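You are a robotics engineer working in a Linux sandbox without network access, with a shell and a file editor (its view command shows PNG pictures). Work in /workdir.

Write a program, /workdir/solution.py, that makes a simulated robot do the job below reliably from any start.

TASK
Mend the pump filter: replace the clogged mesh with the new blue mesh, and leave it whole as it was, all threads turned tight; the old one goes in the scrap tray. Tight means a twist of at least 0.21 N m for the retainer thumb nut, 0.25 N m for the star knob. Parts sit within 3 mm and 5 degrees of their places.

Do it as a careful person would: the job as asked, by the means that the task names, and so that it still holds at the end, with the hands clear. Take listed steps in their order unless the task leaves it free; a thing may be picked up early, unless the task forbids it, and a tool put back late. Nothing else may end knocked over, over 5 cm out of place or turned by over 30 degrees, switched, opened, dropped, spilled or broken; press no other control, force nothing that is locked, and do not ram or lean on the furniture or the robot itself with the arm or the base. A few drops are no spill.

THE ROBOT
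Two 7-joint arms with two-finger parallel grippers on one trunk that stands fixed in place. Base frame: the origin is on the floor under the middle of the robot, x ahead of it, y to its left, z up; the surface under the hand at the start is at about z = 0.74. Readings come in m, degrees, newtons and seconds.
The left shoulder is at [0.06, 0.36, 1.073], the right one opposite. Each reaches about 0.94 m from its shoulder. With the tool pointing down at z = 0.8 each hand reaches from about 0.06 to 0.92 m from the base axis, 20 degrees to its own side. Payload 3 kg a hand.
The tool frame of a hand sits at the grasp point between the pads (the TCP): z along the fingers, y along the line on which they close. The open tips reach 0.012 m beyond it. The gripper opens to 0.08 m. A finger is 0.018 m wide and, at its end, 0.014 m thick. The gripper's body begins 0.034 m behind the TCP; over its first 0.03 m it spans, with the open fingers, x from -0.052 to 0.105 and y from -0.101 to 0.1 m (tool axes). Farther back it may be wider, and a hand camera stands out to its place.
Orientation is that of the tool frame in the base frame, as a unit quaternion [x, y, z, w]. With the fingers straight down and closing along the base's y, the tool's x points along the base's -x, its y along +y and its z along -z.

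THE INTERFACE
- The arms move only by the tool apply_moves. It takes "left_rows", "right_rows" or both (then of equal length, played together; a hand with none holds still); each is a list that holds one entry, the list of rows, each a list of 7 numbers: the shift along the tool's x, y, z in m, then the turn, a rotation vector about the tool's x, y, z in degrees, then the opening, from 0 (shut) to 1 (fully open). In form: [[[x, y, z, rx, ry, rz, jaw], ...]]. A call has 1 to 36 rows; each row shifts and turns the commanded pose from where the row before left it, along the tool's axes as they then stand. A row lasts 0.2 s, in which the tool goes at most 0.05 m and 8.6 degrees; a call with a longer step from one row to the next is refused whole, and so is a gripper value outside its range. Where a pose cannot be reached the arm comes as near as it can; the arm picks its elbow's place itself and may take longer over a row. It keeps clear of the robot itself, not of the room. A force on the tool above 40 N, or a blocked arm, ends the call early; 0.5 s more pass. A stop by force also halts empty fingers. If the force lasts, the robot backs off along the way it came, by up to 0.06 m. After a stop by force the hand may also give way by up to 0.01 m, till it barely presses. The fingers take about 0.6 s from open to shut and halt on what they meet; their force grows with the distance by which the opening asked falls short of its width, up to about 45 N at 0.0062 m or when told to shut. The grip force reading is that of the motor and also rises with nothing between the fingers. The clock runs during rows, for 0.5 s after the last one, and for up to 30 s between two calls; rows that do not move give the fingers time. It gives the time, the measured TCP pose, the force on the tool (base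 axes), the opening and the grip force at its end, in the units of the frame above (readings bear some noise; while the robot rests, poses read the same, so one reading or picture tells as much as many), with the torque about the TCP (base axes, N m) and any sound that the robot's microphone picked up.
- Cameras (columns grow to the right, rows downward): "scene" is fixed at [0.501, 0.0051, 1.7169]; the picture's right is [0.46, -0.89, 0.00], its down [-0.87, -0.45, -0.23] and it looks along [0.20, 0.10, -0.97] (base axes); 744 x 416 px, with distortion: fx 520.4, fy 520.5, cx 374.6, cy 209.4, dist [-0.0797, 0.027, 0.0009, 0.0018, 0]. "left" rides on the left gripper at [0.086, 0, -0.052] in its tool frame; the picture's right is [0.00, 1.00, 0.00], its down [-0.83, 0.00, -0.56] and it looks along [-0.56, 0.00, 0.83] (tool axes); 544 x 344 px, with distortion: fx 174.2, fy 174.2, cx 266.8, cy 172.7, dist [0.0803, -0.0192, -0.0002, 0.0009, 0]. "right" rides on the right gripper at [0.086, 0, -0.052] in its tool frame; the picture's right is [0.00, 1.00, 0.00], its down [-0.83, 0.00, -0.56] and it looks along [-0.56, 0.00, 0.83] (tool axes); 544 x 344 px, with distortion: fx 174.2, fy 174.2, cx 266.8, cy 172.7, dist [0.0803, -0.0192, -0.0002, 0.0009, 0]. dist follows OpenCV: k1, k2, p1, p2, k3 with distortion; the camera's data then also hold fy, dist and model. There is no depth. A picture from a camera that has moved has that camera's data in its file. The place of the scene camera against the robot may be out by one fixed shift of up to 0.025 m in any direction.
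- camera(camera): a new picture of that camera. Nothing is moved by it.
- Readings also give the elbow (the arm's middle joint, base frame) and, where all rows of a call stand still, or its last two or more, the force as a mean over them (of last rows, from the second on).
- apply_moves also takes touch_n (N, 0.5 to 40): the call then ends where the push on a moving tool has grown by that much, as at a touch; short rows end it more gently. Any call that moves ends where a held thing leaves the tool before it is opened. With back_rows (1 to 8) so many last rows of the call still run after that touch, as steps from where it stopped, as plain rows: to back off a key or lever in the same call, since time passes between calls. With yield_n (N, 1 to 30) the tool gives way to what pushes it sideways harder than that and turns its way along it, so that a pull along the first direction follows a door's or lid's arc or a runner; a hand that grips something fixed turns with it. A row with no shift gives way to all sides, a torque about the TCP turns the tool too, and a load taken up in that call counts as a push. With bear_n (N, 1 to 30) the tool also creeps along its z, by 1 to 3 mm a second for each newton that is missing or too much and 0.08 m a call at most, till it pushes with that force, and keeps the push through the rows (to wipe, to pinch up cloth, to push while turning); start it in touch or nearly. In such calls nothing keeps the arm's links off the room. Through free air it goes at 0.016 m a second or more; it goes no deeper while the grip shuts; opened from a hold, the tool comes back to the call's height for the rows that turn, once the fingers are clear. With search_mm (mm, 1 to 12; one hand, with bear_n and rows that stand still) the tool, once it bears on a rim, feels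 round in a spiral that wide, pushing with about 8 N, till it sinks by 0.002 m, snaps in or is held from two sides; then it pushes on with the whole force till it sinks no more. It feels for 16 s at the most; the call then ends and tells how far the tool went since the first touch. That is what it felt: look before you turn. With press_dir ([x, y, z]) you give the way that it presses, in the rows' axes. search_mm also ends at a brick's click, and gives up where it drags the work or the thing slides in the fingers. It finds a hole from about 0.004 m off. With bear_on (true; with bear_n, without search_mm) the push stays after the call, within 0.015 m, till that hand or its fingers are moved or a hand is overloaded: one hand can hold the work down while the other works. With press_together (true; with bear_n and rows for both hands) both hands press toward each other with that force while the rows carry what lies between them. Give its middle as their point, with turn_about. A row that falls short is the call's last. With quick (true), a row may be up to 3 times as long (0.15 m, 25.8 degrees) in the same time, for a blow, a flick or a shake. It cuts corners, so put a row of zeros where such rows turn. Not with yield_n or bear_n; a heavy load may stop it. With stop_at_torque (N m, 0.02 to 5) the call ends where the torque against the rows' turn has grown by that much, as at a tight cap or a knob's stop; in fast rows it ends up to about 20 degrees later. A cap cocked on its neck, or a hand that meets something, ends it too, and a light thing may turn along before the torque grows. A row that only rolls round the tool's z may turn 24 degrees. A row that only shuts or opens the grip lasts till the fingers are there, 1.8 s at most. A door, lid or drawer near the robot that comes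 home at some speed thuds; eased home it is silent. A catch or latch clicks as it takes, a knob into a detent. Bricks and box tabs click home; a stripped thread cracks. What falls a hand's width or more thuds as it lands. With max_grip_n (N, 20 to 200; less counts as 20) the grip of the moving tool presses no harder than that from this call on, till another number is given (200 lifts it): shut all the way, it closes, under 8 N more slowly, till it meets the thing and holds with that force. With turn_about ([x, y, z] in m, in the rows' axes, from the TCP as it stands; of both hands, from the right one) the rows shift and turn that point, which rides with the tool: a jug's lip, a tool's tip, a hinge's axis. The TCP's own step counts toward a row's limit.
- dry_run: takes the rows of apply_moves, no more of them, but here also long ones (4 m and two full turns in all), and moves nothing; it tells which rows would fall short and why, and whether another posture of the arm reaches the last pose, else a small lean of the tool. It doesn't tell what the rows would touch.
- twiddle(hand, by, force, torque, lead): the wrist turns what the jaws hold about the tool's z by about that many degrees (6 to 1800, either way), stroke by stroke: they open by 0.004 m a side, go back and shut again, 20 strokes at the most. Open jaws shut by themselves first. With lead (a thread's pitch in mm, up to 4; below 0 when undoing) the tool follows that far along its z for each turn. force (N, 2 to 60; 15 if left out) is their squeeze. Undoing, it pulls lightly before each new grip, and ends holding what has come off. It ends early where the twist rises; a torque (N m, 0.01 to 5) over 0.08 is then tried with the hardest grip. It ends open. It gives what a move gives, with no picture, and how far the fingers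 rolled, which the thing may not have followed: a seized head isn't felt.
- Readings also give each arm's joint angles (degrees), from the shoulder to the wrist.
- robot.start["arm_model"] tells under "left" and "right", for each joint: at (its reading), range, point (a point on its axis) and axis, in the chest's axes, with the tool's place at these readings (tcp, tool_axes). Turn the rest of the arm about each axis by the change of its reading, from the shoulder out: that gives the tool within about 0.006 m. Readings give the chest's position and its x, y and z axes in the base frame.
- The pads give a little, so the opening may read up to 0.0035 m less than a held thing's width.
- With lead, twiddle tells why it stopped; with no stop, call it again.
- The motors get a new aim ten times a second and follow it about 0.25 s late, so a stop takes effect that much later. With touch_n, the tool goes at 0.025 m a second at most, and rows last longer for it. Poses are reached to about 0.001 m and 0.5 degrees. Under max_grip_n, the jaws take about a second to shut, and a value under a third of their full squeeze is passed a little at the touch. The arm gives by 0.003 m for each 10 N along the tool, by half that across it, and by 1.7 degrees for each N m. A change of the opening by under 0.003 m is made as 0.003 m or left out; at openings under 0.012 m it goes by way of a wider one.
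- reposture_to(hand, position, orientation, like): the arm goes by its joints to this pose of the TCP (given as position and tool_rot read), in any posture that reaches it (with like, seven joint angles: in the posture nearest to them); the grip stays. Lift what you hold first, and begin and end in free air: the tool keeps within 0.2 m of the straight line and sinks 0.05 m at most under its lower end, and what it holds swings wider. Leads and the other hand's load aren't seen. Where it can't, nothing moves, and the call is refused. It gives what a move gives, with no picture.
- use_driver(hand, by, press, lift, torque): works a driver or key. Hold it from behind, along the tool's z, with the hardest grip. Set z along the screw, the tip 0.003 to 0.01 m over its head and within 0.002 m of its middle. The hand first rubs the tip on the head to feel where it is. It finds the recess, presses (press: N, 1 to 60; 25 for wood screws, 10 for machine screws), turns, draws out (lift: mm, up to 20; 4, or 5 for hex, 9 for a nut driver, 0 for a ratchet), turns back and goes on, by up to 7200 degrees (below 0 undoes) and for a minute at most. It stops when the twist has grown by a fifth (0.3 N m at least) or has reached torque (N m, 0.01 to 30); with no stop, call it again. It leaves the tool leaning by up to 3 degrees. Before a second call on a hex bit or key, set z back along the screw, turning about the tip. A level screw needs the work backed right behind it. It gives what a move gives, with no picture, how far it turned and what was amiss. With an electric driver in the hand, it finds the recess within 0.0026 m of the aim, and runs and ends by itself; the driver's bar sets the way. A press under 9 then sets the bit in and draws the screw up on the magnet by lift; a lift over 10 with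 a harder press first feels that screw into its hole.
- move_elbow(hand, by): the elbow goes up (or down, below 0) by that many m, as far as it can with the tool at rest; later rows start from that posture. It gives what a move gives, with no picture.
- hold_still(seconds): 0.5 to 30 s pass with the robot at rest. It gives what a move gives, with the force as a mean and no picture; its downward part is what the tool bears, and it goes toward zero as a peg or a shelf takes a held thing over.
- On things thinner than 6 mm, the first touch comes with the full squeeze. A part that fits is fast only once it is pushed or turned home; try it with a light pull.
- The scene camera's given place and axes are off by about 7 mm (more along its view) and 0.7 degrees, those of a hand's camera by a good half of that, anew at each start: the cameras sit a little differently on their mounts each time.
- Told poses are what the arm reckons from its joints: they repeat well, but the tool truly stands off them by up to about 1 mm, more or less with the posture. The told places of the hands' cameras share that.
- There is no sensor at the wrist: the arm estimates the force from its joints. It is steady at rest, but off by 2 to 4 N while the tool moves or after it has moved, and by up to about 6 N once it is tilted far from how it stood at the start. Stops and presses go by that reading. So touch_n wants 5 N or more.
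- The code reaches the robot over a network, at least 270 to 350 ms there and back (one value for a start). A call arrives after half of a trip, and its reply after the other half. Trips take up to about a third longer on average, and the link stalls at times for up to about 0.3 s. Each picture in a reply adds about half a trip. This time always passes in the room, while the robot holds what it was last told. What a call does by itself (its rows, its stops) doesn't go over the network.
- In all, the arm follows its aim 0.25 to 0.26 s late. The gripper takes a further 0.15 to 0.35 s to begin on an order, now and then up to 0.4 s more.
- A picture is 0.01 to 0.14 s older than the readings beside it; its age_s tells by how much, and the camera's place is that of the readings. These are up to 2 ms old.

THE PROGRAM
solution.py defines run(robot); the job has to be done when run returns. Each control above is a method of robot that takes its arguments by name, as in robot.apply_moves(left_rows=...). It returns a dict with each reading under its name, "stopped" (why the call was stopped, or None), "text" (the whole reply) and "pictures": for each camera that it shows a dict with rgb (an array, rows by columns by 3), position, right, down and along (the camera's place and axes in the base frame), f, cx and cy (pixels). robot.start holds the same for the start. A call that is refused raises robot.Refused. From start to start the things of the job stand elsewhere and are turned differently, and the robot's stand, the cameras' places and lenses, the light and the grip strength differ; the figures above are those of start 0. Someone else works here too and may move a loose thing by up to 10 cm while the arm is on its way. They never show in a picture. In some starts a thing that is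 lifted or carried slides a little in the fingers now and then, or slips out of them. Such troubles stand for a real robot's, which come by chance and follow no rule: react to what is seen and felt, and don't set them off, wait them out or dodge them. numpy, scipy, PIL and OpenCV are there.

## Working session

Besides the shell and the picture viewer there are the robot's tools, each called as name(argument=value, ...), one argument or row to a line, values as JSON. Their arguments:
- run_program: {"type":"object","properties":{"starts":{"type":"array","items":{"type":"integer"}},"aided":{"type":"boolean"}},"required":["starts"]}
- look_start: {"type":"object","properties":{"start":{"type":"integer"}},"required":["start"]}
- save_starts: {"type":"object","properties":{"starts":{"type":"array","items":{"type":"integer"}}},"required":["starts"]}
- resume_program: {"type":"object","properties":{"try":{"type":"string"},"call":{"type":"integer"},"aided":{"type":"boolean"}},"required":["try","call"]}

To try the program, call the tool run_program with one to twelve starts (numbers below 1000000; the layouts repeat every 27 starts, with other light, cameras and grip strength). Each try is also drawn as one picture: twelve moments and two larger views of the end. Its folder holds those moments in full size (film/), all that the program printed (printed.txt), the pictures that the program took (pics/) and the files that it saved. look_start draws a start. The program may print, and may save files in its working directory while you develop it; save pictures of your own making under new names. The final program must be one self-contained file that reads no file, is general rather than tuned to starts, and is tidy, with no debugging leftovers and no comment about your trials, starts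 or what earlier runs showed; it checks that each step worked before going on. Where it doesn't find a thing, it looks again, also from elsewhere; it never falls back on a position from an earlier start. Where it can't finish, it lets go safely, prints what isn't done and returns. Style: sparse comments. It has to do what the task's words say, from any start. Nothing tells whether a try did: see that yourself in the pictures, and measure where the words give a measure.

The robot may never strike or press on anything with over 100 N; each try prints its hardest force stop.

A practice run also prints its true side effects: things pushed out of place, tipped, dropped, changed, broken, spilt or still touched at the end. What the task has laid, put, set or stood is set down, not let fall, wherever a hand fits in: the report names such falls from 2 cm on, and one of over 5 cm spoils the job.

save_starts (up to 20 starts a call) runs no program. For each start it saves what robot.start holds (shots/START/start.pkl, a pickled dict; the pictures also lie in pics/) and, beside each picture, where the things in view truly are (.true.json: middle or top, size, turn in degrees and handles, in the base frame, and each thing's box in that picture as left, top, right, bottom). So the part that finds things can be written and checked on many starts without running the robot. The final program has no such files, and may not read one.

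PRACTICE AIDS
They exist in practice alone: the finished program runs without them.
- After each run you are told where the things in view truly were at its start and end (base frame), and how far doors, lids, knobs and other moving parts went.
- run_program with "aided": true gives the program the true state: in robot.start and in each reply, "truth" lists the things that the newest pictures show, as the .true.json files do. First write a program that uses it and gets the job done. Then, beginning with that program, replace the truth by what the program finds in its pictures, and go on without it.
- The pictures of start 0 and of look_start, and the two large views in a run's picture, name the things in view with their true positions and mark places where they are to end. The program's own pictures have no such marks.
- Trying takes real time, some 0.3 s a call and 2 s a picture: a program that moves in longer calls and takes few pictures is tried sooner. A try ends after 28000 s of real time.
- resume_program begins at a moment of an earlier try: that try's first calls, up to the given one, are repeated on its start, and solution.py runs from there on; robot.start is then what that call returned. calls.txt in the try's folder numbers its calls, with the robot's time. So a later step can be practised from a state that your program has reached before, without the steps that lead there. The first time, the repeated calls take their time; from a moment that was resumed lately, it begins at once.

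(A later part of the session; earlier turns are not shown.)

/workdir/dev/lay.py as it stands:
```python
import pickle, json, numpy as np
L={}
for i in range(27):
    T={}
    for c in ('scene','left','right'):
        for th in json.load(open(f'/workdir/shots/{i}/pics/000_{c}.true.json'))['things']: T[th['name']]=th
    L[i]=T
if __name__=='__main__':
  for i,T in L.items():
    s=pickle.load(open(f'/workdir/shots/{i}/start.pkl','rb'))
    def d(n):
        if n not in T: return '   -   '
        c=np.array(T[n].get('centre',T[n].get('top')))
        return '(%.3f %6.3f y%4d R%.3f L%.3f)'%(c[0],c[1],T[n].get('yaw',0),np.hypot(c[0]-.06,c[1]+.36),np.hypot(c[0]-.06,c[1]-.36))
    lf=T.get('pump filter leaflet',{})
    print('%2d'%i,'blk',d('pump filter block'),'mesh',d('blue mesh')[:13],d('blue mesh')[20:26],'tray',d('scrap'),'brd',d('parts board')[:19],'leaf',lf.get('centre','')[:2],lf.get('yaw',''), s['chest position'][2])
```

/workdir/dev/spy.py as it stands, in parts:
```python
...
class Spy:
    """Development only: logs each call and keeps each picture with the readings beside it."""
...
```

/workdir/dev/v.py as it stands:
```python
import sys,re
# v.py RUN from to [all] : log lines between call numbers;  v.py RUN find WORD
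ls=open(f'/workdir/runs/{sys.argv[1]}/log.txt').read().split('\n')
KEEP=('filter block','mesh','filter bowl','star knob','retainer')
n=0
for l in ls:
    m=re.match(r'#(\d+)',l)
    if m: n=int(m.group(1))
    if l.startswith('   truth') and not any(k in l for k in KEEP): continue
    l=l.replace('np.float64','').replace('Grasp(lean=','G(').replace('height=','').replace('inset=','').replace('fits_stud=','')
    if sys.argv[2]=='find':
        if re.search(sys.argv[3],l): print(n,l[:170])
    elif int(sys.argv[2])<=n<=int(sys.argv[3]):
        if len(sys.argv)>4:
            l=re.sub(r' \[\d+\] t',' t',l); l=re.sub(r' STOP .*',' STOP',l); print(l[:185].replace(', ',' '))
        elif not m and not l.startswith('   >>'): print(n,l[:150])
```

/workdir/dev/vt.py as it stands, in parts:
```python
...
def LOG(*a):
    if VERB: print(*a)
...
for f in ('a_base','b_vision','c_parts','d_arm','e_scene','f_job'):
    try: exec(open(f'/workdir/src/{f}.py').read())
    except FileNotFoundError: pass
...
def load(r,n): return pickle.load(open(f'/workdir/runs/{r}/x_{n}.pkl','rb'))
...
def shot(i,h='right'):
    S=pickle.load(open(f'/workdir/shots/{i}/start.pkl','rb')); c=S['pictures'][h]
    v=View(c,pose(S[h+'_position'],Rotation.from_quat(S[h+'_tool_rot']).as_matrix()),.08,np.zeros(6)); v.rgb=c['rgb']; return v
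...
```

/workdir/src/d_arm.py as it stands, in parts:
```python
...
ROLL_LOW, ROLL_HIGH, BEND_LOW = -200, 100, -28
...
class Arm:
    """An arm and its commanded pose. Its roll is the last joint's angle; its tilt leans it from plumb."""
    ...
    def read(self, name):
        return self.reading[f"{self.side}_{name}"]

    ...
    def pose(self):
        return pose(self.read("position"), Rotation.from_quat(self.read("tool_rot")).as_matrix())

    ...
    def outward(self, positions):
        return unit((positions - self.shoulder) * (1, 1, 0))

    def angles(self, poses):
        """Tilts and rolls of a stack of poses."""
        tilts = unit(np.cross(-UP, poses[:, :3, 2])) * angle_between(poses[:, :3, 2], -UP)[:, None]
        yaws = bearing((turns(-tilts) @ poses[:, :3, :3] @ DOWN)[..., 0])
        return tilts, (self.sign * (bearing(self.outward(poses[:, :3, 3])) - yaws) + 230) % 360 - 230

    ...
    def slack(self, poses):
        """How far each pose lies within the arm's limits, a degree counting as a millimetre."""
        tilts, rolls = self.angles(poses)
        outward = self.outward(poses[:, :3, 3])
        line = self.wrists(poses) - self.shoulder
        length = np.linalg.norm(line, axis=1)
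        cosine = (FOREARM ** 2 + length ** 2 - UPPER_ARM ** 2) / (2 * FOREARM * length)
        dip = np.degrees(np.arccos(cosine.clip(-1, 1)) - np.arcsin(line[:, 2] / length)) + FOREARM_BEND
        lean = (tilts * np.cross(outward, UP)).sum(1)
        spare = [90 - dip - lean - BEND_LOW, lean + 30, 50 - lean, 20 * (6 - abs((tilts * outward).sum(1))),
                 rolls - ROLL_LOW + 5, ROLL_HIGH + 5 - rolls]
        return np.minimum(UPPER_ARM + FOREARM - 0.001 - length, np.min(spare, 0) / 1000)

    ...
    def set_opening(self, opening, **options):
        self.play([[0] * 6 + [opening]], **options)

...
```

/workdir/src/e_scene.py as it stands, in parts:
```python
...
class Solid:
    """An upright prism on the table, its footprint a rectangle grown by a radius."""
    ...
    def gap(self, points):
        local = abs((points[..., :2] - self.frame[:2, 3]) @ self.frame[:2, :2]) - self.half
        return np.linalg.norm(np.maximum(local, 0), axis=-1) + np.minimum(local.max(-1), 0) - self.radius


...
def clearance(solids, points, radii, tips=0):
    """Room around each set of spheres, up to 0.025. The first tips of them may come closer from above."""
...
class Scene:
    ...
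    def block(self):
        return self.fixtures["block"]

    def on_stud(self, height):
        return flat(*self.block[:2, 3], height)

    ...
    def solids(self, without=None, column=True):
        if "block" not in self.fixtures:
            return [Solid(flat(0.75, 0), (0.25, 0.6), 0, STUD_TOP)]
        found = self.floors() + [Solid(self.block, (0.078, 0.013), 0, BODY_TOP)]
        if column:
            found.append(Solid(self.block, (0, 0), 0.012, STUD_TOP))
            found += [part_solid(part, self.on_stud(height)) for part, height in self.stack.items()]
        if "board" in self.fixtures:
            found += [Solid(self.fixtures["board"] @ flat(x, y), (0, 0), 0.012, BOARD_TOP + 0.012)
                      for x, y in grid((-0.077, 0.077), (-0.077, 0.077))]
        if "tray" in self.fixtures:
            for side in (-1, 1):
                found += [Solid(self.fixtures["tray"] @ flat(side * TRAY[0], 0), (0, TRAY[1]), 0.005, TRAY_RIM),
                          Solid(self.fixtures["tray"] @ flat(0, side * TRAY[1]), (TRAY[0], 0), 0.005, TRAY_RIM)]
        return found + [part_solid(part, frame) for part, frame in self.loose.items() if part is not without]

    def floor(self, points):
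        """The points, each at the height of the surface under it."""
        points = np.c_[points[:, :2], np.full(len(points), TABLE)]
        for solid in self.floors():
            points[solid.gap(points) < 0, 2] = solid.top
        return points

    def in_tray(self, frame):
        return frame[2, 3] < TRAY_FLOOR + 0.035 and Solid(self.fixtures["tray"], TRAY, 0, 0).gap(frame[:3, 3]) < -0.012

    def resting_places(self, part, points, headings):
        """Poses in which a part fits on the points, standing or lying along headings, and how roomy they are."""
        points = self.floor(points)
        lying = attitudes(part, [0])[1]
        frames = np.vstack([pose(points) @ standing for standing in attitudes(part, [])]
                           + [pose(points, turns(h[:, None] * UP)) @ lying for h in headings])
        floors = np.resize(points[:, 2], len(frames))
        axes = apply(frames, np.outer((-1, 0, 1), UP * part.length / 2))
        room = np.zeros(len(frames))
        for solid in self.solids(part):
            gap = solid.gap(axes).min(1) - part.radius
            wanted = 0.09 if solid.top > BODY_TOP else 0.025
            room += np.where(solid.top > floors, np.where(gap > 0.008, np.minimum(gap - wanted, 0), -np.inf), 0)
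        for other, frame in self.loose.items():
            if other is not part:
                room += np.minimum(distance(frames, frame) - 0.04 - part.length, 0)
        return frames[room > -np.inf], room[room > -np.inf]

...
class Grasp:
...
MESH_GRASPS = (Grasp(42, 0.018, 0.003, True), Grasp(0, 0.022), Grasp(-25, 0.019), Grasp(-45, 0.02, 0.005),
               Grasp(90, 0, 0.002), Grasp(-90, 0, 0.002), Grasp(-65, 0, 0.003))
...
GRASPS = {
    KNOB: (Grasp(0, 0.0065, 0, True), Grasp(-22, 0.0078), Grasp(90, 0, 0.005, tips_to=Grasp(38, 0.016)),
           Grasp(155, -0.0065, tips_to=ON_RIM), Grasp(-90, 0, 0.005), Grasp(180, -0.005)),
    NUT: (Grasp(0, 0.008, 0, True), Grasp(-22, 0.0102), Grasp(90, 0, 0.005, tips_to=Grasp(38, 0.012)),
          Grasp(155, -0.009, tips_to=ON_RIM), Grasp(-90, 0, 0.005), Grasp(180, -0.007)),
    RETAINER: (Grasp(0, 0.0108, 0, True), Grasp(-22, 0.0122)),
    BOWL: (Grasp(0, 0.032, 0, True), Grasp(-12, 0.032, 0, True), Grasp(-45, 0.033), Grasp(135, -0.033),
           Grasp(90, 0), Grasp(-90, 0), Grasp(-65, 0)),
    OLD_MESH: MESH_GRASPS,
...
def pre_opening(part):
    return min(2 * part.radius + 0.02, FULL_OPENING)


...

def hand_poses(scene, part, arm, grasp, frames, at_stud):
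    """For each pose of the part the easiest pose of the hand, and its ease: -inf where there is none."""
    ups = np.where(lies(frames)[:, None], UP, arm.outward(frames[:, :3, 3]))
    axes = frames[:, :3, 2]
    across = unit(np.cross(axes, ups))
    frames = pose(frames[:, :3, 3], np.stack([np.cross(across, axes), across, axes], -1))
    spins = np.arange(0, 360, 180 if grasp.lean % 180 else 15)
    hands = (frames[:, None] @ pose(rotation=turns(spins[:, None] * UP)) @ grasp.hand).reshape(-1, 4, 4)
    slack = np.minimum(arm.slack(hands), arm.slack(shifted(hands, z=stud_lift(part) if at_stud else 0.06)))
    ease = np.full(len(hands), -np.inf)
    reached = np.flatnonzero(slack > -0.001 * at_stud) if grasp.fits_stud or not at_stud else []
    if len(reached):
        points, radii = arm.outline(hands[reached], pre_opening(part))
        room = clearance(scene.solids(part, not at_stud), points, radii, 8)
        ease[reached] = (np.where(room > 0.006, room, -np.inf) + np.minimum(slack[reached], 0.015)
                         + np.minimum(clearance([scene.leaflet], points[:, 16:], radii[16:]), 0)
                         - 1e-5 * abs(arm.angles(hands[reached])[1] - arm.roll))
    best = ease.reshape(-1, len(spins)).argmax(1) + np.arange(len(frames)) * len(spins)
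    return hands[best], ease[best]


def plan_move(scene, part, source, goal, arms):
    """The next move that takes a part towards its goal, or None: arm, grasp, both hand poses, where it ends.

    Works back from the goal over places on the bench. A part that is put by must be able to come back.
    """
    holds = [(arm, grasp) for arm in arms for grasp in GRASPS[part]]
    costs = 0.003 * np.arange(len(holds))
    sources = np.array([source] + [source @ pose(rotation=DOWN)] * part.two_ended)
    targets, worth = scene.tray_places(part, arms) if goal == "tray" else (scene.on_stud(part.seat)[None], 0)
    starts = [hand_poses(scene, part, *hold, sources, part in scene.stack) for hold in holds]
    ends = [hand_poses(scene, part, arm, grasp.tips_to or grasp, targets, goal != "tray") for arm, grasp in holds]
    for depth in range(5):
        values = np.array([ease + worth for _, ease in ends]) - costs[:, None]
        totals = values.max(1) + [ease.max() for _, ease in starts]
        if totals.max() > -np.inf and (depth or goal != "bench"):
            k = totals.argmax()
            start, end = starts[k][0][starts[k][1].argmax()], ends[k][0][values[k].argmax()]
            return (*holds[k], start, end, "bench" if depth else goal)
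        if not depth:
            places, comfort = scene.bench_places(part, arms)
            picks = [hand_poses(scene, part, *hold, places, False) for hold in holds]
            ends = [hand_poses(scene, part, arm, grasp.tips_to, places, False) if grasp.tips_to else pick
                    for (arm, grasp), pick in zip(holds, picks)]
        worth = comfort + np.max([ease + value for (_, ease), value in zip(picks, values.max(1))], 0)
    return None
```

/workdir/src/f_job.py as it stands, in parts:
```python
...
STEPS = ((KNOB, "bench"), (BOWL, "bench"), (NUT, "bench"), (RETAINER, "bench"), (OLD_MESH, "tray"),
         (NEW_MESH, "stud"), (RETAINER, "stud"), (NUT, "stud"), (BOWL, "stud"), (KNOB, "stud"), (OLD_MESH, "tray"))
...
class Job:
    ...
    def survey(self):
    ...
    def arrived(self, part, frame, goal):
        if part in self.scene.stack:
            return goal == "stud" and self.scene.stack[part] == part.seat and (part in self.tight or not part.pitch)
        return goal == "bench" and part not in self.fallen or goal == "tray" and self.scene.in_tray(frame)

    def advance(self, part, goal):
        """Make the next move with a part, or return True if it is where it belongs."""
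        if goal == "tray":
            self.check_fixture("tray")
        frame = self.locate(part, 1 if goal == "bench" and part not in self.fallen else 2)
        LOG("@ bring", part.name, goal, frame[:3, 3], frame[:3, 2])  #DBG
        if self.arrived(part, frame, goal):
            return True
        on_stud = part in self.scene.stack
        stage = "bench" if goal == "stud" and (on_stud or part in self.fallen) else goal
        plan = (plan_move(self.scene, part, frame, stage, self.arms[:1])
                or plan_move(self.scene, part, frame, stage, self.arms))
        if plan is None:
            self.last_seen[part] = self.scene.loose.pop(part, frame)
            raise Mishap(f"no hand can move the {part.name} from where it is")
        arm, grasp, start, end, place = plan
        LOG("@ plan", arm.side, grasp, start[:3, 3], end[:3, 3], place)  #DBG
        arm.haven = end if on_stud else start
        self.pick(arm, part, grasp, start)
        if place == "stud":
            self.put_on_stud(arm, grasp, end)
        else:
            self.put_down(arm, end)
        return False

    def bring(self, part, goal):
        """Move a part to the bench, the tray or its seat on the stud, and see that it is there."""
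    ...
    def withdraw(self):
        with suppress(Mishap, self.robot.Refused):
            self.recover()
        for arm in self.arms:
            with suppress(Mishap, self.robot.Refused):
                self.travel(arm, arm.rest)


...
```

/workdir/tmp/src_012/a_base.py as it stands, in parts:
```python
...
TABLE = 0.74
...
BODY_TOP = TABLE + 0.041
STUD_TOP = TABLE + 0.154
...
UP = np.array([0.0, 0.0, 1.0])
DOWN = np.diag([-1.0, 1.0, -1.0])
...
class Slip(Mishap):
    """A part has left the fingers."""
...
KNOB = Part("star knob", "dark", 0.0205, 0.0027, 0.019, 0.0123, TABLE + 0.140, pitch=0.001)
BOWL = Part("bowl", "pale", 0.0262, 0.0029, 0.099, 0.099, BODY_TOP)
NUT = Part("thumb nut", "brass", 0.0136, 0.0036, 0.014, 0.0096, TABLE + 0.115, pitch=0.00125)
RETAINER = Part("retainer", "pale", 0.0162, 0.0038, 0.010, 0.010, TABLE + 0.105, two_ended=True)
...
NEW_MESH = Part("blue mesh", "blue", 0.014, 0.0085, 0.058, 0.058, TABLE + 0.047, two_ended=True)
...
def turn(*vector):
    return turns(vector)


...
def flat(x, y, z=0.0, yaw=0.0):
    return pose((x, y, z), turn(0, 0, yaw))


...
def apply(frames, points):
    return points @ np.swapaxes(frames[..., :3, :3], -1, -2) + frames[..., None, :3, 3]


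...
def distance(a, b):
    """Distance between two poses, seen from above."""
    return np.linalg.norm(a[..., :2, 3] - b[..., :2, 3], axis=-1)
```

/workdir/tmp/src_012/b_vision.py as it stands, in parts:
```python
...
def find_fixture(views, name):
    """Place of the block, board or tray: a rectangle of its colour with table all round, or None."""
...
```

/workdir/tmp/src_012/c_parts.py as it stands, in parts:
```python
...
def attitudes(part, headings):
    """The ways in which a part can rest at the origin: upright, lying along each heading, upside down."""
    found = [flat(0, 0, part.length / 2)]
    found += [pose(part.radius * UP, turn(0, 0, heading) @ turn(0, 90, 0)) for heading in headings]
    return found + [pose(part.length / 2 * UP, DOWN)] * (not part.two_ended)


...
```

```bash
cd /workdir && python3 - <<'EOF'
def sub(f, a, b):
    p='/workdir/src/'+f; s=open(p).read(); assert s.count(a)==1, (f, a, s.count(a)); open(p,'w').write(s.replace(a,b))
sub('f_job.py','''        return goal == "bench" and part not in self.fallen or goal == "tray" and self.scene.in_tray(frame)
''','''        if goal == "tray":
            return self.scene.in_tray(frame)
        return goal == "bench" and frame[2, 2] > 0.7 and part not in self.fallen
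''')
sub('e_scene.py','''    RETAINER: (Grasp(0, 0.0108, 0, True), Grasp(-22, 0.0122)),
''','''    RETAINER: (Grasp(0, 0.0108, 0, True), Grasp(-22, 0.0122), Grasp(90, 0, 0.003, tips_to=Grasp(38, 0.013))),
''')
EOF
cat > dev/t16.py <<'EOF'
# planner: dropped parts at random places and attitudes
from vt import *
import vt
from lay import L
class Rb: pass
vt.VERB=False
rng=np.random.default_rng(int(sys.argv[1]))
fails=0;n=0
for i in map(int,sys.argv[2:]) if sys.argv[2:] else range(27):
    rb=Rb(); rb.start=pickle.load(open(f'/workdir/shots/{i}/start.pkl','rb')); job=Job(rb); sc=job.scene
    vs=[shot(i),shot(i,'left')]
    for nm in ('block','board','tray'): sc.fixtures[nm]=find_fixture(vs,nm)
    b=L[i]['pump filter block']; sc.fixtures['block']=flat(*b['centre'][:2],0,b['yaw'])
    sc.leaflet=Solid(flat(*sc.block[:2,3]+(.29,0)),(.15,.2),0,TABLE+.25)
    m=L[i]['blue mesh']; sc.loose[NEW_MESH]=flat(*m['centre']) if m['tilt']<45 else pose(m['centre'],turn(0,0,80)@turn(0,90,0))
    s='%2d'%i; t0=time.time()
    for part,goal in STEPS[:4]:
        f=sc.on_stud(part.seat)
        p=plan_move(sc,part,f,goal,job.arms[:1]) or plan_move(sc,part,f,goal,job.arms)
        arm,g,st,en,place=p
        sc.stack.pop(part)
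        for kind in ([2,1] if part is not RETAINER else [1]):
            for _ in range(200):
                u=rng.uniform(.1,1.1); pt=sc.floor(((1-u)*st[:3,3]+u*en[:3,3]+rng.normal(0,.03,3))[None])[0]
                f=pose(pt)@attitudes(part,[rng.uniform(0,360)])[kind]
                pts=apply(f,np.outer((-1,0,1),UP*part.length/2))
                if all(x.gap(pts).min()>part.radius for x in sc.solids(part) if x.top>pt[2]+.001): break
            s+=' | %s@%.2f,r%.2f:'%(part.name.split()[-1][:2],distance(f,sc.block),np.linalg.norm((f[:3,3]-job.arms[0].shoulder)[:2])); n+=1
            for k in range(5):
                sc.loose[part]=f
                p=plan_move(sc,part,f,'bench',job.arms[:1]) or plan_move(sc,part,f,'bench',job.arms)
                if p is None: s+=' NONE'; fails+=1; break
                a,gg,_,e,_=p; f=e@np.linalg.inv((gg.tips_to or gg).hand); s+=' %s%d'%('L' if a.side=='left' else '',gg.lean)
                if f[2,2]>.7: break
        sc.loose[part]=en@np.linalg.inv(g.hand)
    print(s,'%.1fs'%(time.time()-t0),flush=True)
print(fails,n)
EOF
cd dev && (timeout 560 python3 t16.py 1 $(seq 0 13) > ../tmp/a.txt & timeout 560 python3 t16.py 1 $(seq 14 26) > ../tmp/b.txt; wait); cat ../tmp/a.txt ../tmp/b.txt
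```

```text
 0 | kn@0.13,r0.64: 180 155 90 | kn@0.25,r0.62: 90 | bo@0.27,r0.72: 135 90 -45 | bo@0.25,r0.77: NONE | nu@0.32,r0.55: 180 155 90 | nu@0.26,r0.54: NONE | re@0.08,r0.67: NONE 15.1s
 1 | kn@0.13,r0.75: 180 155 90 | kn@0.13,r0.73: 90 | bo@0.28,r0.61: NONE | bo@0.29,r0.61: NONE | nu@0.12,r0.67: 155 90 | nu@0.09,r0.70: NONE | re@0.05,r0.74: NONE 15.9s
 2 | kn@0.23,r0.76: 180 155 90 | kn@0.17,r0.70: NONE | bo@0.14,r0.75: 135 90 -45 | bo@0.14,r0.76: -90 -45 | nu@0.32,r0.81: NONE | nu@0.25,r0.74: NONE | re@0.18,r0.63: NONE 10.4s
 3 | kn@0.22,r0.71: 180 155 90 | kn@0.20,r0.71: 90 | bo@0.17,r0.79: 135 90 -45 | bo@0.14,r0.79: 90 -45 | nu@0.20,r0.60: 155 90 | nu@0.21,r0.66: NONE | re@0.35,r0.74: 90 8.8s
 4 | kn@0.33,r0.64: 155 90 | kn@0.14,r0.67: -90 90 | bo@0.13,r0.62: NONE | bo@0.14,r0.59: NONE | nu@0.09,r0.66: NONE | nu@0.04,r0.70: NONE | re@0.36,r0.79: NONE 10.4s
 5 | kn@0.13,r0.68: 180 155 90 | kn@0.25,r0.66: 90 | bo@0.20,r0.69: 135 L135 90 -65 -45 | bo@0.25,r0.70: NONE | nu@0.46,r0.68: NONE | nu@0.36,r0.64: NONE | re@0.12,r0.58: NONE 15.0s
 6 | kn@0.12,r0.71: 180 155 90 | kn@0.15,r0.65: -90 90 | bo@0.09,r0.64: NONE | bo@0.30,r0.70: 90 -45 | nu@0.11,r0.72: 180 155 90 | nu@0.10,r0.74: 90 | re@0.15,r0.71: 90 12.8s
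 7 | kn@0.13,r0.73: 155 90 | kn@0.13,r0.75: 90 | bo@0.10,r0.70: 135 90 -45 | bo@0.11,r0.68: L-65 90 -45 | nu@0.33,r0.70: 155 90 | nu@0.39,r0.67: 90 | re@0.14,r0.74: NONE 15.4s
 8 | kn@0.28,r0.73: NONE | kn@0.11,r0.75: NONE | bo@0.12,r0.69: L135 90 L-45 | bo@0.15,r0.66: -90 L-45 | nu@0.15,r0.74: NONE | nu@0.35,r0.77: NONE | re@0.42,r0.80: NONE 10.0s
 9 | kn@0.12,r0.75: 180 155 90 | kn@0.16,r0.75: 90 | bo@0.36,r0.49: L135 90 L-45 | bo@0.33,r0.60: 90 L-45 | nu@0.09,r0.68: 155 90 | nu@0.19,r0.57: 90 | re@0.08,r0.69: NONE 13.1s
10 | kn@0.17,r0.78: 180 155 90 | kn@0.23,r0.75: NONE | bo@0.27,r0.78: 135 90 -45 | bo@0.27,r0.74: -90 -45 | nu@0.10,r0.76: NONE | nu@0.22,r0.78: NONE | re@0.12,r0.69: NONE 7.6s
11 | kn@0.19,r0.75: 155 90 | kn@0.23,r0.78: 90 | bo@0.35,r0.81: 135 90 -45 | bo@0.31,r0.76: 90 -45 | nu@0.12,r0.75: L155 90 | nu@0.14,r0.80: 90 | re@0.04,r0.73: NONE 6.2s
12 | kn@0.14,r0.69: 155 90 | kn@0.13,r0.67: 90 | bo@0.12,r0.71: 135 90 -45 | bo@0.18,r0.69: 90 -45 | nu@0.17,r0.71: NONE | nu@0.41,r0.69: -90 90 | re@0.11,r0.76: NONE 9.8s
13 | kn@0.17,r0.69: 155 90 | kn@0.24,r0.76: 90 | bo@0.33,r0.71: 135 90 -45 | bo@0.15,r0.65: NONE | nu@0.04,r0.76: NONE | nu@0.15,r0.69: NONE | re@0.11,r0.72: 90 7.5s
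39 98
14 | kn@0.13,r0.63: 155 90 | kn@0.10,r0.63: 90 | bo@0.13,r0.74: 135 90 -45 | bo@0.15,r0.79: 90 -45 | nu@0.40,r0.77: 155 90 | nu@0.29,r0.68: NONE | re@0.26,r0.66: NONE 11.6s
15 | kn@0.21,r0.70: 180 155 90 | kn@0.14,r0.62: 90 | bo@0.14,r0.62: L135 90 -45 | bo@0.14,r0.59: 90 -45 | nu@0.25,r0.64: 180 155 90 | nu@0.30,r0.68: NONE | re@0.27,r0.58: 90 17.8s
16 | kn@0.13,r0.69: 155 90 | kn@0.13,r0.73: 90 | bo@0.11,r0.85: NONE | bo@0.13,r0.82: NONE | nu@0.35,r0.63: 155 90 | nu@0.24,r0.65: 90 | re@0.32,r0.70: NONE 5.8s
17 | kn@0.27,r0.70: 155 90 | kn@0.29,r0.70: 90 | bo@0.25,r0.59: L135 90 L-45 | bo@0.29,r0.54: 90 L-45 | nu@0.31,r0.78: NONE | nu@0.19,r0.73: 90 | re@0.17,r0.69: NONE 12.5s
18 | kn@0.17,r0.71: 180 155 90 | kn@0.24,r0.71: NONE | bo@0.15,r0.64: L135 90 -45 | bo@0.12,r0.69: 90 -45 | nu@0.32,r0.62: 155 90 | nu@0.11,r0.76: NONE | re@0.24,r0.73: NONE 14.3s
19 | kn@0.09,r0.71: 180 155 90 | kn@0.09,r0.66: NONE | bo@0.16,r0.71: L135 90 L-45 | bo@0.32,r0.65: -90 L-45 | nu@0.19,r0.75: 180 L155 90 | nu@0.10,r0.78: NONE | re@0.14,r0.62: 90 16.6s
20 | kn@0.19,r0.72: 180 155 90 | kn@0.31,r0.61: 90 | bo@0.16,r0.78: 135 90 -45 | bo@0.12,r0.71: -90 -45 | nu@0.09,r0.69: NONE | nu@0.44,r0.47: NONE | re@0.15,r0.67: NONE 14.8s
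21 | kn@0.09,r0.67: 155 90 | kn@0.19,r0.69: 90 | bo@0.20,r0.76: 135 90 -45 | bo@0.33,r0.76: 90 -45 | nu@0.28,r0.66: 180 L155 90 | nu@0.08,r0.67: NONE | re@0.20,r0.61: NONE 12.4s
22 | kn@0.17,r0.63: 155 90 | kn@0.23,r0.70: 90 | bo@0.17,r0.59: L135 90 -45 | bo@0.17,r0.64: 90 -45 | nu@0.15,r0.74: 180 155 90 | nu@0.14,r0.70: 90 | re@0.22,r0.77: 90 11.7s
23 | kn@0.33,r0.76: 155 90 | kn@0.09,r0.74: NONE | bo@0.12,r0.70: 135 90 -45 | bo@0.17,r0.67: 90 -45 | nu@0.14,r0.65: 180 L155 90 | nu@0.36,r0.70: NONE | re@0.12,r0.62: 90 12.9s
24 | kn@0.12,r0.69: 155 90 | kn@0.18,r0.73: 90 | bo@0.13,r0.72: 135 L135 90 L-45 | bo@0.41,r0.75: 90 L-45 | nu@0.11,r0.72: 155 90 | nu@0.09,r0.69: NONE | re@0.19,r0.79: NONE 9.8s
25 | kn@0.08,r0.61: NONE | kn@0.18,r0.61: 90 | bo@0.14,r0.73: L135 90 L-45 | bo@0.10,r0.72: NONE | nu@0.29,r0.69: 180 155 90 | nu@0.30,r0.63: -90 90 | re@0.08,r0.62: NONE 11.7s
26 | kn@0.26,r0.70: 155 90 | kn@0.23,r0.66: 90 | bo@0.21,r0.56: NONE | bo@0.32,r0.59: 90 -45 | nu@0.28,r0.73: 180 L155 90 | nu@0.21,r0.72: NONE | re@0.06,r0.65: NONE 13.4s
28 91
```

```bash
cd /workdir/dev && python3 - <<'EOF'
s=open('t16.py').read()
s=s.replace("if p is None: s+=' NONE'; fails+=1; break","""if p is None:
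                    src=np.array([f]+[f@pose(rotation=DOWN)]*part.two_ended)
                    ok=[(a.side[0],g_.lean) for a in job.arms for g_ in GRASPS[part] if hand_poses(sc,part,a,g_,src,False)[1].max()>-np.inf]
                    near=min([(distance(f,o),q.name[:4]) for q,o in sc.loose.items() if q is not part and q.length>.03])
                    why.append('%d %s kind %d block %.2f tall %.2f %s picks %s'%(i,part.name,kind,distance(f,sc.block),*near,ok)); s+=' NONE'; fails+=1; break""")
s=s.replace("fails=0;n=0","fails=0;n=0;why=[]").replace("print(s,'%.1fs'%(time.time()-t0),flush=True)","pass").replace("print(fails,n)","print(fails,n); print('\\n'.join(why))")
open('t16.py','w').write(s)
EOF
(timeout 560 python3 t16.py 1 $(seq 0 13) > ../tmp/a.txt & timeout 560 python3 t16.py 1 $(seq 14 26) > ../tmp/b.txt; wait); cat ../tmp/a.txt ../tmp/b.txt | sort -k2,3 -k4,5 | cut -c1-110
```

```text
28 91
39 98
0 bowl kind 1 block 0.25 tall 0.09 blue picks []
1 bowl kind 1 block 0.29 tall 0.05 blue picks []
13 bowl kind 1 block 0.15 tall 0.10 blue picks []
16 bowl kind 1 block 0.13 tall 0.18 blue picks []
25 bowl kind 1 block 0.10 tall 0.29 blue picks []
4 bowl kind 1 block 0.14 tall 0.21 blue picks [('r', -90)]
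5 bowl kind 1 block 0.25 tall 0.17 blue picks []
1 bowl kind 2 block 0.28 tall 0.05 blue picks []
16 bowl kind 2 block 0.11 tall 0.22 blue picks []
26 bowl kind 2 block 0.21 tall 0.09 blue picks [('l', 135)]
4 bowl kind 2 block 0.13 tall 0.18 blue picks [('l', 135)]
6 bowl kind 2 block 0.09 tall 0.18 blue picks []
0 retainer kind 1 block 0.08 tall 0.23 blue picks []
1 retainer kind 1 block 0.05 tall 0.23 blue picks []
10 retainer kind 1 block 0.12 tall 0.18 blue picks []
11 retainer kind 1 block 0.04 tall 0.20 blue picks []
12 retainer kind 1 block 0.11 tall 0.09 bowl picks []
14 retainer kind 1 block 0.26 tall 0.05 blue picks []
16 retainer kind 1 block 0.32 tall 0.07 blue picks []
17 retainer kind 1 block 0.17 tall 0.07 blue picks []
18 retainer kind 1 block 0.24 tall 0.07 blue picks []
2 retainer kind 1 block 0.18 tall 0.16 blue picks []
20 retainer kind 1 block 0.15 tall 0.05 bowl picks []
21 retainer kind 1 block 0.20 tall 0.10 blue picks []
24 retainer kind 1 block 0.19 tall 0.18 bowl picks []
25 retainer kind 1 block 0.08 tall 0.14 blue picks []
26 retainer kind 1 block 0.06 tall 0.09 blue picks []
4 retainer kind 1 block 0.36 tall 0.13 blue picks []
5 retainer kind 1 block 0.12 tall 0.22 blue picks []
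7 retainer kind 1 block 0.14 tall 0.14 blue picks []
8 retainer kind 1 block 0.42 tall 0.18 blue picks []
9 retainer kind 1 block 0.08 tall 0.22 blue picks []
10 star knob kind 1 block 0.23 tall 0.11 blue picks []
18 star knob kind 1 block 0.24 tall 0.09 blue picks []
19 star knob kind 1 block 0.09 tall 0.25 blue picks []
2 star knob kind 1 block 0.17 tall 0.08 blue picks []
23 star knob kind 1 block 0.09 tall 0.14 blue picks []
8 star knob kind 1 block 0.11 tall 0.13 blue picks []
25 star knob kind 2 block 0.08 tall 0.15 blue picks []
8 star knob kind 2 block 0.28 tall 0.04 blue picks []
0 thumb nut kind 1 block 0.26 tall 0.17 blue picks []
1 thumb nut kind 1 block 0.09 tall 0.21 blue picks []
10 thumb nut kind 1 block 0.22 tall 0.11 bowl picks []
13 thumb nut kind 1 block 0.15 tall 0.10 blue picks []
14 thumb nut kind 1 block 0.29 tall 0.06 blue picks []
15 thumb nut kind 1 block 0.30 tall 0.17 blue picks []
18 thumb nut kind 1 block 0.11 tall 0.09 bowl picks []
19 thumb nut kind 1 block 0.10 tall 0.27 bowl picks []
2 thumb nut kind 1 block 0.25 tall 0.09 blue picks []
20 thumb nut kind 1 block 0.44 tall 0.20 blue picks []
21 thumb nut kind 1 block 0.08 tall 0.20 blue picks []
23 thumb nut kind 1 block 0.36 tall 0.16 blue picks []
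24 thumb nut kind 1 block 0.09 tall 0.22 blue picks []
26 thumb nut kind 1 block 0.21 tall 0.09 blue picks []
3 thumb nut kind 1 block 0.21 tall 0.06 blue picks []
4 thumb nut kind 1 block 0.04 tall 0.11 bowl picks []
5 thumb nut kind 1 block 0.36 tall 0.11 blue picks []
8 thumb nut kind 1 block 0.35 tall 0.11 blue picks []
10 thumb nut kind 2 block 0.10 tall 0.16 blue picks []
12 thumb nut kind 2 block 0.17 tall 0.07 bowl picks []
13 thumb nut kind 2 block 0.04 tall 0.23 blue picks []
17 thumb nut kind 2 block 0.31 tall 0.21 blue picks [('r', 180)]
2 thumb nut kind 2 block 0.32 tall 0.16 blue picks []
20 thumb nut kind 2 block 0.09 tall 0.08 bowl picks []
4 thumb nut kind 2 block 0.09 tall 0.06 bowl picks []
5 thumb nut kind 2 block 0.46 tall 0.18 bowl picks [('r', 180)]
8 thumb nut kind 2 block 0.15 tall 0.06 bowl picks []
```

```bash
cd /workdir && python3 - <<'EOF'
def sub(f, a, b):
    p='/workdir/src/'+f; s=open(p).read(); assert s.count(a)==1, (f, a, s.count(a)); open(p,'w').write(s.replace(a,b))
sub('d_arm.py','''        spare = [90 - dip - lean - BEND_LOW, lean + 30, 50 - lean, 20 * (6 - abs((tilts * outward).sum(1))),
                 rolls - ROLL_LOW + 5, ROLL_HIGH + 5 - rolls]
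''','''        bend, aside = 90 - dip - lean, abs((tilts * outward).sum(1))
        swivel = np.degrees(np.arctan2(aside, bend)) * (aside > 6)
        spare = [bend - BEND_LOW, lean + 30, 50 - lean, 55 - swivel, 46 - aside,
                 rolls - swivel - ROLL_LOW + 5, ROLL_HIGH + 5 - rolls - swivel]
''')
sub('e_scene.py','''            found.append(Solid(self.block, (0, 0), 0.012, STUD_TOP))
''','''            found += [Solid(self.block, (0, 0), 0.006, STUD_TOP), Solid(self.block, (0, 0), 0.014, BODY_TOP + 0.014)]
''')
sub('e_scene.py','distance(frames, frame) - 0.04 - part.length, 0)','distance(frames, frame) - 0.04 - min(2 * part.length, 0.1), 0)')
sub('e_scene.py','''def hand_poses(scene, part, arm, grasp, frames, at_stud):
''','''def hand_poses(scene, part, arm, grasp, frames, at_stud, thorough=False):
''')
sub('e_scene.py','180 if grasp.lean % 180 else 15','15 if grasp.lean % 180 == 0 or thorough else 180')
sub('e_scene.py','''        ease[reached] = (np.where(room > 0.006, room, -np.inf) + np.minimum(slack[reached], 0.015)
                         + np.minimum(clearance([scene.leaflet], points[:, 16:], radii[16:]), 0)
                         - 1e-5 * abs(arm.angles(hands[reached])[1] - arm.roll))
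''','''        tilts, rolls = arm.angles(hands[reached])
        awkward = abs((tilts * arm.outward(hands[reached, :3, 3])).sum(1)) + 100 * abs(hands[reached, 2, 1])
        ease[reached] = (np.where(room > (0.003 if thorough else 0.006), room, -np.inf)
                         + np.minimum(clearance([scene.leaflet], points[:, 16:], radii[16:]), 0)
                         + np.minimum(slack[reached], 0.015) - 5e-4 * awkward - 1e-5 * abs(rolls - arm.roll))
''')
sub('e_scene.py','''sources, part in scene.stack) for hold in holds]''','''sources, part in scene.stack, part in scene.loose) for hold in holds]''')
sub('e_scene.py','''           Grasp(90, 0), Grasp(-90, 0), Grasp(-65, 0)),''','''           Grasp(90, 0), Grasp(-90, 0), Grasp(-65, 0), Grasp(115, 0), Grasp(180, -0.035)),''')
EOF
cd dev; (timeout 570 python3 t16.py 1 $(seq 0 13) > ../tmp/a.txt & timeout 570 python3 t16.py 1 $(seq 14 26) > ../tmp/b.txt; wait); cat ../tmp/a.txt ../tmp/b.txt | sort -k2,3 -k4,5 | cut -c1-110
```

```text
25 91
27 98
0 bowl kind 1 block 0.25 tall 0.09 blue picks []
1 bowl kind 1 block 0.29 tall 0.05 blue picks []
16 bowl kind 1 block 0.13 tall 0.18 blue picks []
25 bowl kind 1 block 0.10 tall 0.29 blue picks []
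4 bowl kind 1 block 0.14 tall 0.21 blue picks [('r', -90)]
16 bowl kind 2 block 0.11 tall 0.22 blue picks []
4 bowl kind 2 block 0.13 tall 0.18 blue picks [('r', 180), ('l', 135)]
0 retainer kind 1 block 0.08 tall 0.23 blue picks []
1 retainer kind 1 block 0.05 tall 0.23 blue picks []
10 retainer kind 1 block 0.25 tall 0.07 bowl picks []
11 retainer kind 1 block 0.04 tall 0.20 blue picks []
13 retainer kind 1 block 0.09 tall 0.18 blue picks []
14 retainer kind 1 block 0.26 tall 0.05 blue picks []
15 retainer kind 1 block 0.28 tall 0.09 blue picks []
16 retainer kind 1 block 0.32 tall 0.07 blue picks []
17 retainer kind 1 block 0.17 tall 0.07 blue picks []
18 retainer kind 1 block 0.24 tall 0.07 blue picks []
2 retainer kind 1 block 0.18 tall 0.16 blue picks []
20 retainer kind 1 block 0.15 tall 0.05 bowl picks []
22 retainer kind 1 block 0.13 tall 0.27 bowl picks []
24 retainer kind 1 block 0.19 tall 0.18 bowl picks []
25 retainer kind 1 block 0.17 tall 0.04 blue picks []
26 retainer kind 1 block 0.06 tall 0.09 blue picks []
4 retainer kind 1 block 0.33 tall 0.10 blue picks []
5 retainer kind 1 block 0.12 tall 0.22 blue picks []
6 retainer kind 1 block 0.12 tall 0.20 blue picks []
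7 retainer kind 1 block 0.14 tall 0.14 blue picks []
8 retainer kind 1 block 0.15 tall 0.07 bowl picks []
9 retainer kind 1 block 0.08 tall 0.22 blue picks []
10 star knob kind 1 block 0.23 tall 0.11 blue picks []
19 star knob kind 1 block 0.09 tall 0.25 blue picks []
23 star knob kind 1 block 0.09 tall 0.14 blue picks []
25 star knob kind 2 block 0.08 tall 0.15 blue picks []
0 thumb nut kind 1 block 0.23 tall 0.07 blue picks []
1 thumb nut kind 1 block 0.09 tall 0.21 blue picks []
10 thumb nut kind 1 block 0.31 tall 0.06 blue picks []
12 thumb nut kind 1 block 0.16 tall 0.05 bowl picks []
13 thumb nut kind 1 block 0.33 tall 0.07 bowl picks []
14 thumb nut kind 1 block 0.29 tall 0.06 blue picks []
18 thumb nut kind 1 block 0.11 tall 0.09 bowl picks []
19 thumb nut kind 1 block 0.10 tall 0.27 bowl picks []
2 thumb nut kind 1 block 0.25 tall 0.09 blue picks []
20 thumb nut kind 1 block 0.44 tall 0.20 blue picks []
21 thumb nut kind 1 block 0.08 tall 0.20 blue picks []
23 thumb nut kind 1 block 0.36 tall 0.16 blue picks []
24 thumb nut kind 1 block 0.09 tall 0.22 blue picks []
3 thumb nut kind 1 block 0.21 tall 0.06 blue picks []
5 thumb nut kind 1 block 0.36 tall 0.11 blue picks []
8 thumb nut kind 1 block 0.35 tall 0.11 blue picks []
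17 thumb nut kind 2 block 0.31 tall 0.21 blue picks [('r', 180)]
20 thumb nut kind 2 block 0.09 tall 0.08 bowl picks []
8 thumb nut kind 2 block 0.15 tall 0.06 bowl picks []
```

```bash
cd /workdir && for r in 010_start1 010_start2 010_start4 008_start4; do echo == $r; n=$(python3 dev/v.py $r find 'left the tool' | head -1 | cut -d' ' -f1); python3 dev/v.py $r $((n-2)) $((n+3)) a | grep -v 'search\|picture' | cut -c1-175; done
```

```text
== 010_start1
#142 t 305.4 4 rows r touch_n=25 p [0.7846 -0.0574 0.8702] tilt 0.2 F [0.2 0.3 -0.1] Tz -0.19 w 0.0312 g 28.9 q [-28 68 -125] 
#143 t 307.2 5 rows r  p [0.7849 -0.0575 0.9222] tilt 0.2 F [0.0 -0.2 -0.5] Tz -0.24 w 0.0312 g 27.8 q [-27 73 -126] 
#144 t 310.5 11 rows r  p [0.8077 -0.1918 0.7858] tilt 0.1 F [-0.4 -0.2 0.9] Tz -0.14 w 0.0087 g 0.0 q [-25 57 -95] STOP
   >> stopped in row 11 (right hand): the held thing left the tool; the commanded pose is now the measured one
@ MISHAP retainer the retainer slipped out of the fingers
#145 t 312.1 1 rows r  p [0.8077 -0.1916 0.7858] tilt 0.1 F [-0.2 -0.5 0.3] Tz -0.1 w 0.046 g 0.2 q [-25 57 -95] 
#146 t 314.4 6 rows r  p [0.8076 -0.1919 0.9498] tilt 0.1 F [0.6 -0.1 1.6] Tz -0.13 w 0.046 g 0.1 q [-22 70 -101] 
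   truth mesh retainer [0.805 -0.191 0.745] yaw -88.0 tilt 0
== 010_start2
#178 t 378.6 7 rows r touch_n=8 p [0.8397 -0.331 0.7965] tilt 42.1 F [-1.5 0.3 -0.4] Tz 0.06 w 0.0484 g 0.0 q [-48 -10 -132] 
#179 t 381.1 1 rows r max_grip_n=25 p [0.8397 -0.3308 0.796] tilt 42.1 F [-1.4 0.5 -0.9] Tz 0.07 w 0.0277 g 20.3 q [-48 -10 -132] 
#180 t 384.2 13 rows r  p [0.8249 -0.2426 0.9458] tilt 42.0 F [0.3 -0.3 -1.3] Tz 0.04 w 0.0 g 3.9 q [-50 4 -141] STOP
   >> stopped in row 10 (right hand): the held thing left the tool; the commanded pose is now the measured one
@ MISHAP blue mesh the blue mesh slipped out of the fingers
#181 t 385.8 1 rows r  p [0.8251 -0.2423 0.9458] tilt 41.9 F [0.6 -0.1 -1.5] Tz 0.0 w 0.0456 g 0.0 q [-49 4 -141] 
#182 t 388.1 7 rows r  p [0.8265 -0.2422 0.95] tilt 0.2 F [1.1 2.1 0.3] Tz 0.09 w 0.0456 g 0.0 q [-28 74 -174] 
   truth blue mesh [0.841 -0.244 0.765] yaw 59.0 tilt 89
== 010_start4
#59 t 134.8 4 rows r touch_n=25 p [0.7365 -0.1202 0.9167] tilt 0.3 F [0.0 -1.2 1.0] Tz -0.18 w 0.0407 g 32.0 q [-36 63 -181] 
#60 t 135.9 1 rows r  p [0.7365 -0.1204 0.9216] tilt 0.2 F [-0.9 -0.9 -0.9] Tz -0.08 w 0.0407 g 31.5 q [-36 64 -182] 
#61 t 139.7 36 rows r  p [0.7302 -0.1834 0.9198] tilt 0.0 F [0.4 0.1 1.1] Tz -0.1 w 0.0207 g 0.0 q [-6 54 9] STOP
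   >> stopped in row 15 (right hand): the held thing left the tool; the commanded pose is now the measured one
@ MISHAP star knob the star knob slipped out of the fingers
#62 t 141.5 1 rows r  p [0.7304 -0.1837 0.9199] tilt 0.2 F [0.7 -0.6 0.7] Tz -0.16 w 0.0454 g 0.0 q [-6 54 9] 
#63 t 143.4 5 rows r  p [0.7298 -0.184 0.9494] tilt 0.3 F [1.8 -1.0 1.9] Tz -0.04 w 0.0454 g 0.1 q [-12 58 -44] 
   truth star knob [0.697 -0.274 0.749] yaw 73.0 tilt 180
== 008_start4
#229 t 465.5 1 rows r max_grip_n=35 p [0.7615 -0.4611 0.7633] tilt 0.3 F [-1.7 -2.6 2.1] Tz -0.14 w 0.0268 g 31.7 q [-30 46 -164] 
   truth retainer thumb nut [0.763 -0.461 0.756] yaw 66.0 tilt 0
in hand thumb nut [ 0.3516  0.2344 -0.9214] tilt 0.3 score 0.88
#231 t 469.2 17 rows r  p [0.7447 -0.2465 0.8734] tilt 0.4 F [-0.5 -1.1 2.1] Tz -0.09 w 0.0057 g 0.1 q [-32 54 -175] STOP
   >> stopped in row 11 (right hand): the held thing left the tool; the commanded pose is now the measured one
@ MISHAP thumb nut the thumb nut slipped out of the fingers
#232 t 470.4 1 rows r  p [0.7446 -0.2463 0.8732] tilt 0.5 F [-0.3 -0.4 2.3] Tz -0.05 w 0.026 g 0.0 q [-32 54 -175] 
#233 t 476.9 16 rows r  p [0.5553 0.1389 0.8206] tilt 0.1 F [1.8 -1.3 1.9] Tz -0.18 w 0.026 g 0.0 q [-44 55 -177] 
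   truth filter bowl [0.724 -0.274 0.789] yaw -72.0 tilt 0
examine thumb nut [0.5545 0.1344 0.7536] [0.5754 0.8178 0.    ] score 0.10
```

```bash
cd /workdir && cat > dev/e9.py <<'EOF'


CHAOS = dict(p=0.4, most=4, parts=None)
def run(robot):
    robot = Spy(robot)
    rng = np.random.default_rng(int(abs(robot.start['right_position'][0] * 1e4 + robot.start['left_position'][1] * 1e7)) + CHAOS.get('seed', 0))
    plain_play, plain_travel = Arm.play, Job.travel
    state = dict(n=0, armed=False, done=set())
    def travel(self, arm, target):
        key = (arm.load, len(steps))
        state['armed'] = bool(arm.load) and key not in state['done'] and state['n'] < CHAOS['most'] and rng.random() < CHAOS['p'] and (not CHAOS['parts'] or arm.load in CHAOS['parts'])
        if arm.load: state['done'].add(key)
        try: plain_travel(self, arm, target)
        finally: state['armed'] = False
    def play(self, rows, **o):
        if state['armed'] and self.load:
            state['armed'] = False; state['n'] += 1
            k = int(len(rows) * rng.uniform(0.25, 0.8))
            rows = [list(r) for r in rows[:k + 3]]
            for r in rows[k:]: r[6] = 2 * self.load.radius + 0.012
            if len(rows) > 36: plain_play(self, rows[:-30]); rows = rows[-30:]
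            plain_play(self, rows); self.set_opening(0)
            LOG('@ CHAOS dropped', self.load.name, self.pose[:3, 3])
            raise Slip('chaos')
        return plain_play(self, rows, **o)
    Arm.play, Job.travel = play, travel
    job = Job(robot); steps = list(STEPS)
    try:
        job.survey()
        while steps:
            job.bring(*steps[0]); steps.pop(0)
        print("The filter is mended.")
    except (Mishap, robot.Refused) as trouble:
        print(f"Stopped: {trouble}. Not done:", ", ".join(f"{part.name} to the {goal}" for part, goal in steps))
    job.withdraw()
EOF
cat > dev/t17.py <<'EOF'
# share of blocked picks for lying parts
from vt import *
import vt
from lay import L
class Rb: pass
vt.VERB=False
rng=np.random.default_rng(0)
G=Grasp
cands={BOWL:[G(-45,.033),G(135,-.033),G(90,0),G(-90,0),G(-65,0),G(115,0),G(-65,.03),G(115,-.03),G(90,.03),G(90,-.03),G(-90,.03),G(-90,-.03),G(68,.03),G(-112,-.03)],
 NEW_MESH:list(MESH_GRASPS)+[G(90,.018,.002),G(68,.018,.004),G(-65,.018,.003)]}
res={p:[] for p in cands}
for i in range(27):
    rb=Rb(); rb.start=pickle.load(open(f'/workdir/shots/{i}/start.pkl','rb')); job=Job(rb); sc=job.scene
    vs=[shot(i),shot(i,'left')]
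    for nm in ('block','board','tray'): sc.fixtures[nm]=find_fixture(vs,nm)
    b=L[i]['pump filter block']; sc.fixtures['block']=flat(*b['centre'][:2],0,b['yaw'])
    sc.leaflet=Solid(flat(*sc.block[:2,3]+(.29,0)),(.15,.2),0,TABLE+.25)
    sc.stack.pop(KNOB); sc.stack.pop(BOWL)
    for part in cands:
      if part is NEW_MESH: sc.stack={}
      for _ in range(12):
        for _ in range(200):
            u=rng.uniform(.1,1); pt=sc.floor(((1-u)*sc.block[:3,3]+u*sc.fixtures['board'][:3,3]+rng.normal(0,.05,3))[None])[0]
            f=pose(pt)@attitudes(part,[rng.uniform(0,360)])[1]
            pts=apply(f,np.outer((-1,0,1),UP*(part.length/2-.01)))
            if all(x.gap(pts).min()>part.radius for x in sc.solids(part) if x.top>pt[2]+.001): break
        src=np.array([f]+[f@pose(rotation=DOWN)]*part.two_ended)
        res[part].append([max(hand_poses(sc,part,a,g,src,False,True)[1].max() for a in job.arms)>-np.inf for g in cands[part]])
for p in cands:
    R=np.array(res[p]); print(p.name,'any',R.any(1).mean()); got=R[:,:2].any(1) if p is BOWL else R[:,:4].any(1); print(' base',got.mean())
    for _ in range(6):
        k=(R&~got[:,None]).sum(0).argmax(); got|=R[:,k]; print('  +',cands[p][k].lean,cands[p][k].height,'%.3f'%got.mean())
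EOF
cd dev; timeout 570 python3 t17.py
```

```text
bowl any 0.9845679012345679
 base 0.17901234567901234
  + -90 -0.03 0.840
  + 90 0.03 0.969
  + 115 0 0.975
  + -65 0 0.978
  + 68 0.03 0.981
  + -112 -0.03 0.985
blue mesh any 0.8549382716049383
 base 0.14814814814814814
  + 90 0.018 0.772
  + 90 0 0.812
  + 68 0.018 0.836
  + -65 0.018 0.849
  + -65 0 0.855
  + 42 0.018 0.855
```

```bash
cd /workdir && sed -i 's/return min(2 \* part.radius + 0.02, FULL_OPENING)/return 2 * part.radius + 0.014/' src/e_scene.py && cd dev && python3 - <<'EOF'
s=open('t17.py').read()
s=s.replace("G(90,.018,.002),G(68,.018,.004),G(-65,.018,.003)]","G(90,.018,.002),G(68,.018,.004),G(-65,.018,.003),G(90,.02,.008),G(90,0,.008),G(90,-.02,.008),G(68,.02,.009),G(-65,.02,.009)]")
s=s.replace("res={p","cands.pop(BOWL); cands[NUT]=[G(90,0,.005),G(-90,0,.005),G(90,0,.009),G(-90,0,.009),G(68,0,.006),G(-112,0,.006),G(-60,0,.006),G(120,0,.006)]\nres={p")
s=s.replace("if p is BOWL else","if p is not NEW_MESH else")
open('t17.py','w').write(s)
EOF
timeout 570 python3 t17.py
```

```text
blue mesh any 0.9691358024691358
 base 0.16666666666666666
  + 90 0.02 0.944
  + 68 0.02 0.966
  + -65 0.02 0.969
  + 42 0.018 0.969
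  + 42 0.018 0.969
  + 42 0.018 0.969
thumb nut any 0.9012345679012346
 base 0.7006172839506173
  + 90 0 0.873
  + -90 0 0.892
  + -112 0 0.898
  + -60 0 0.901
  + 90 0 0.901
  + 90 0 0.901
```

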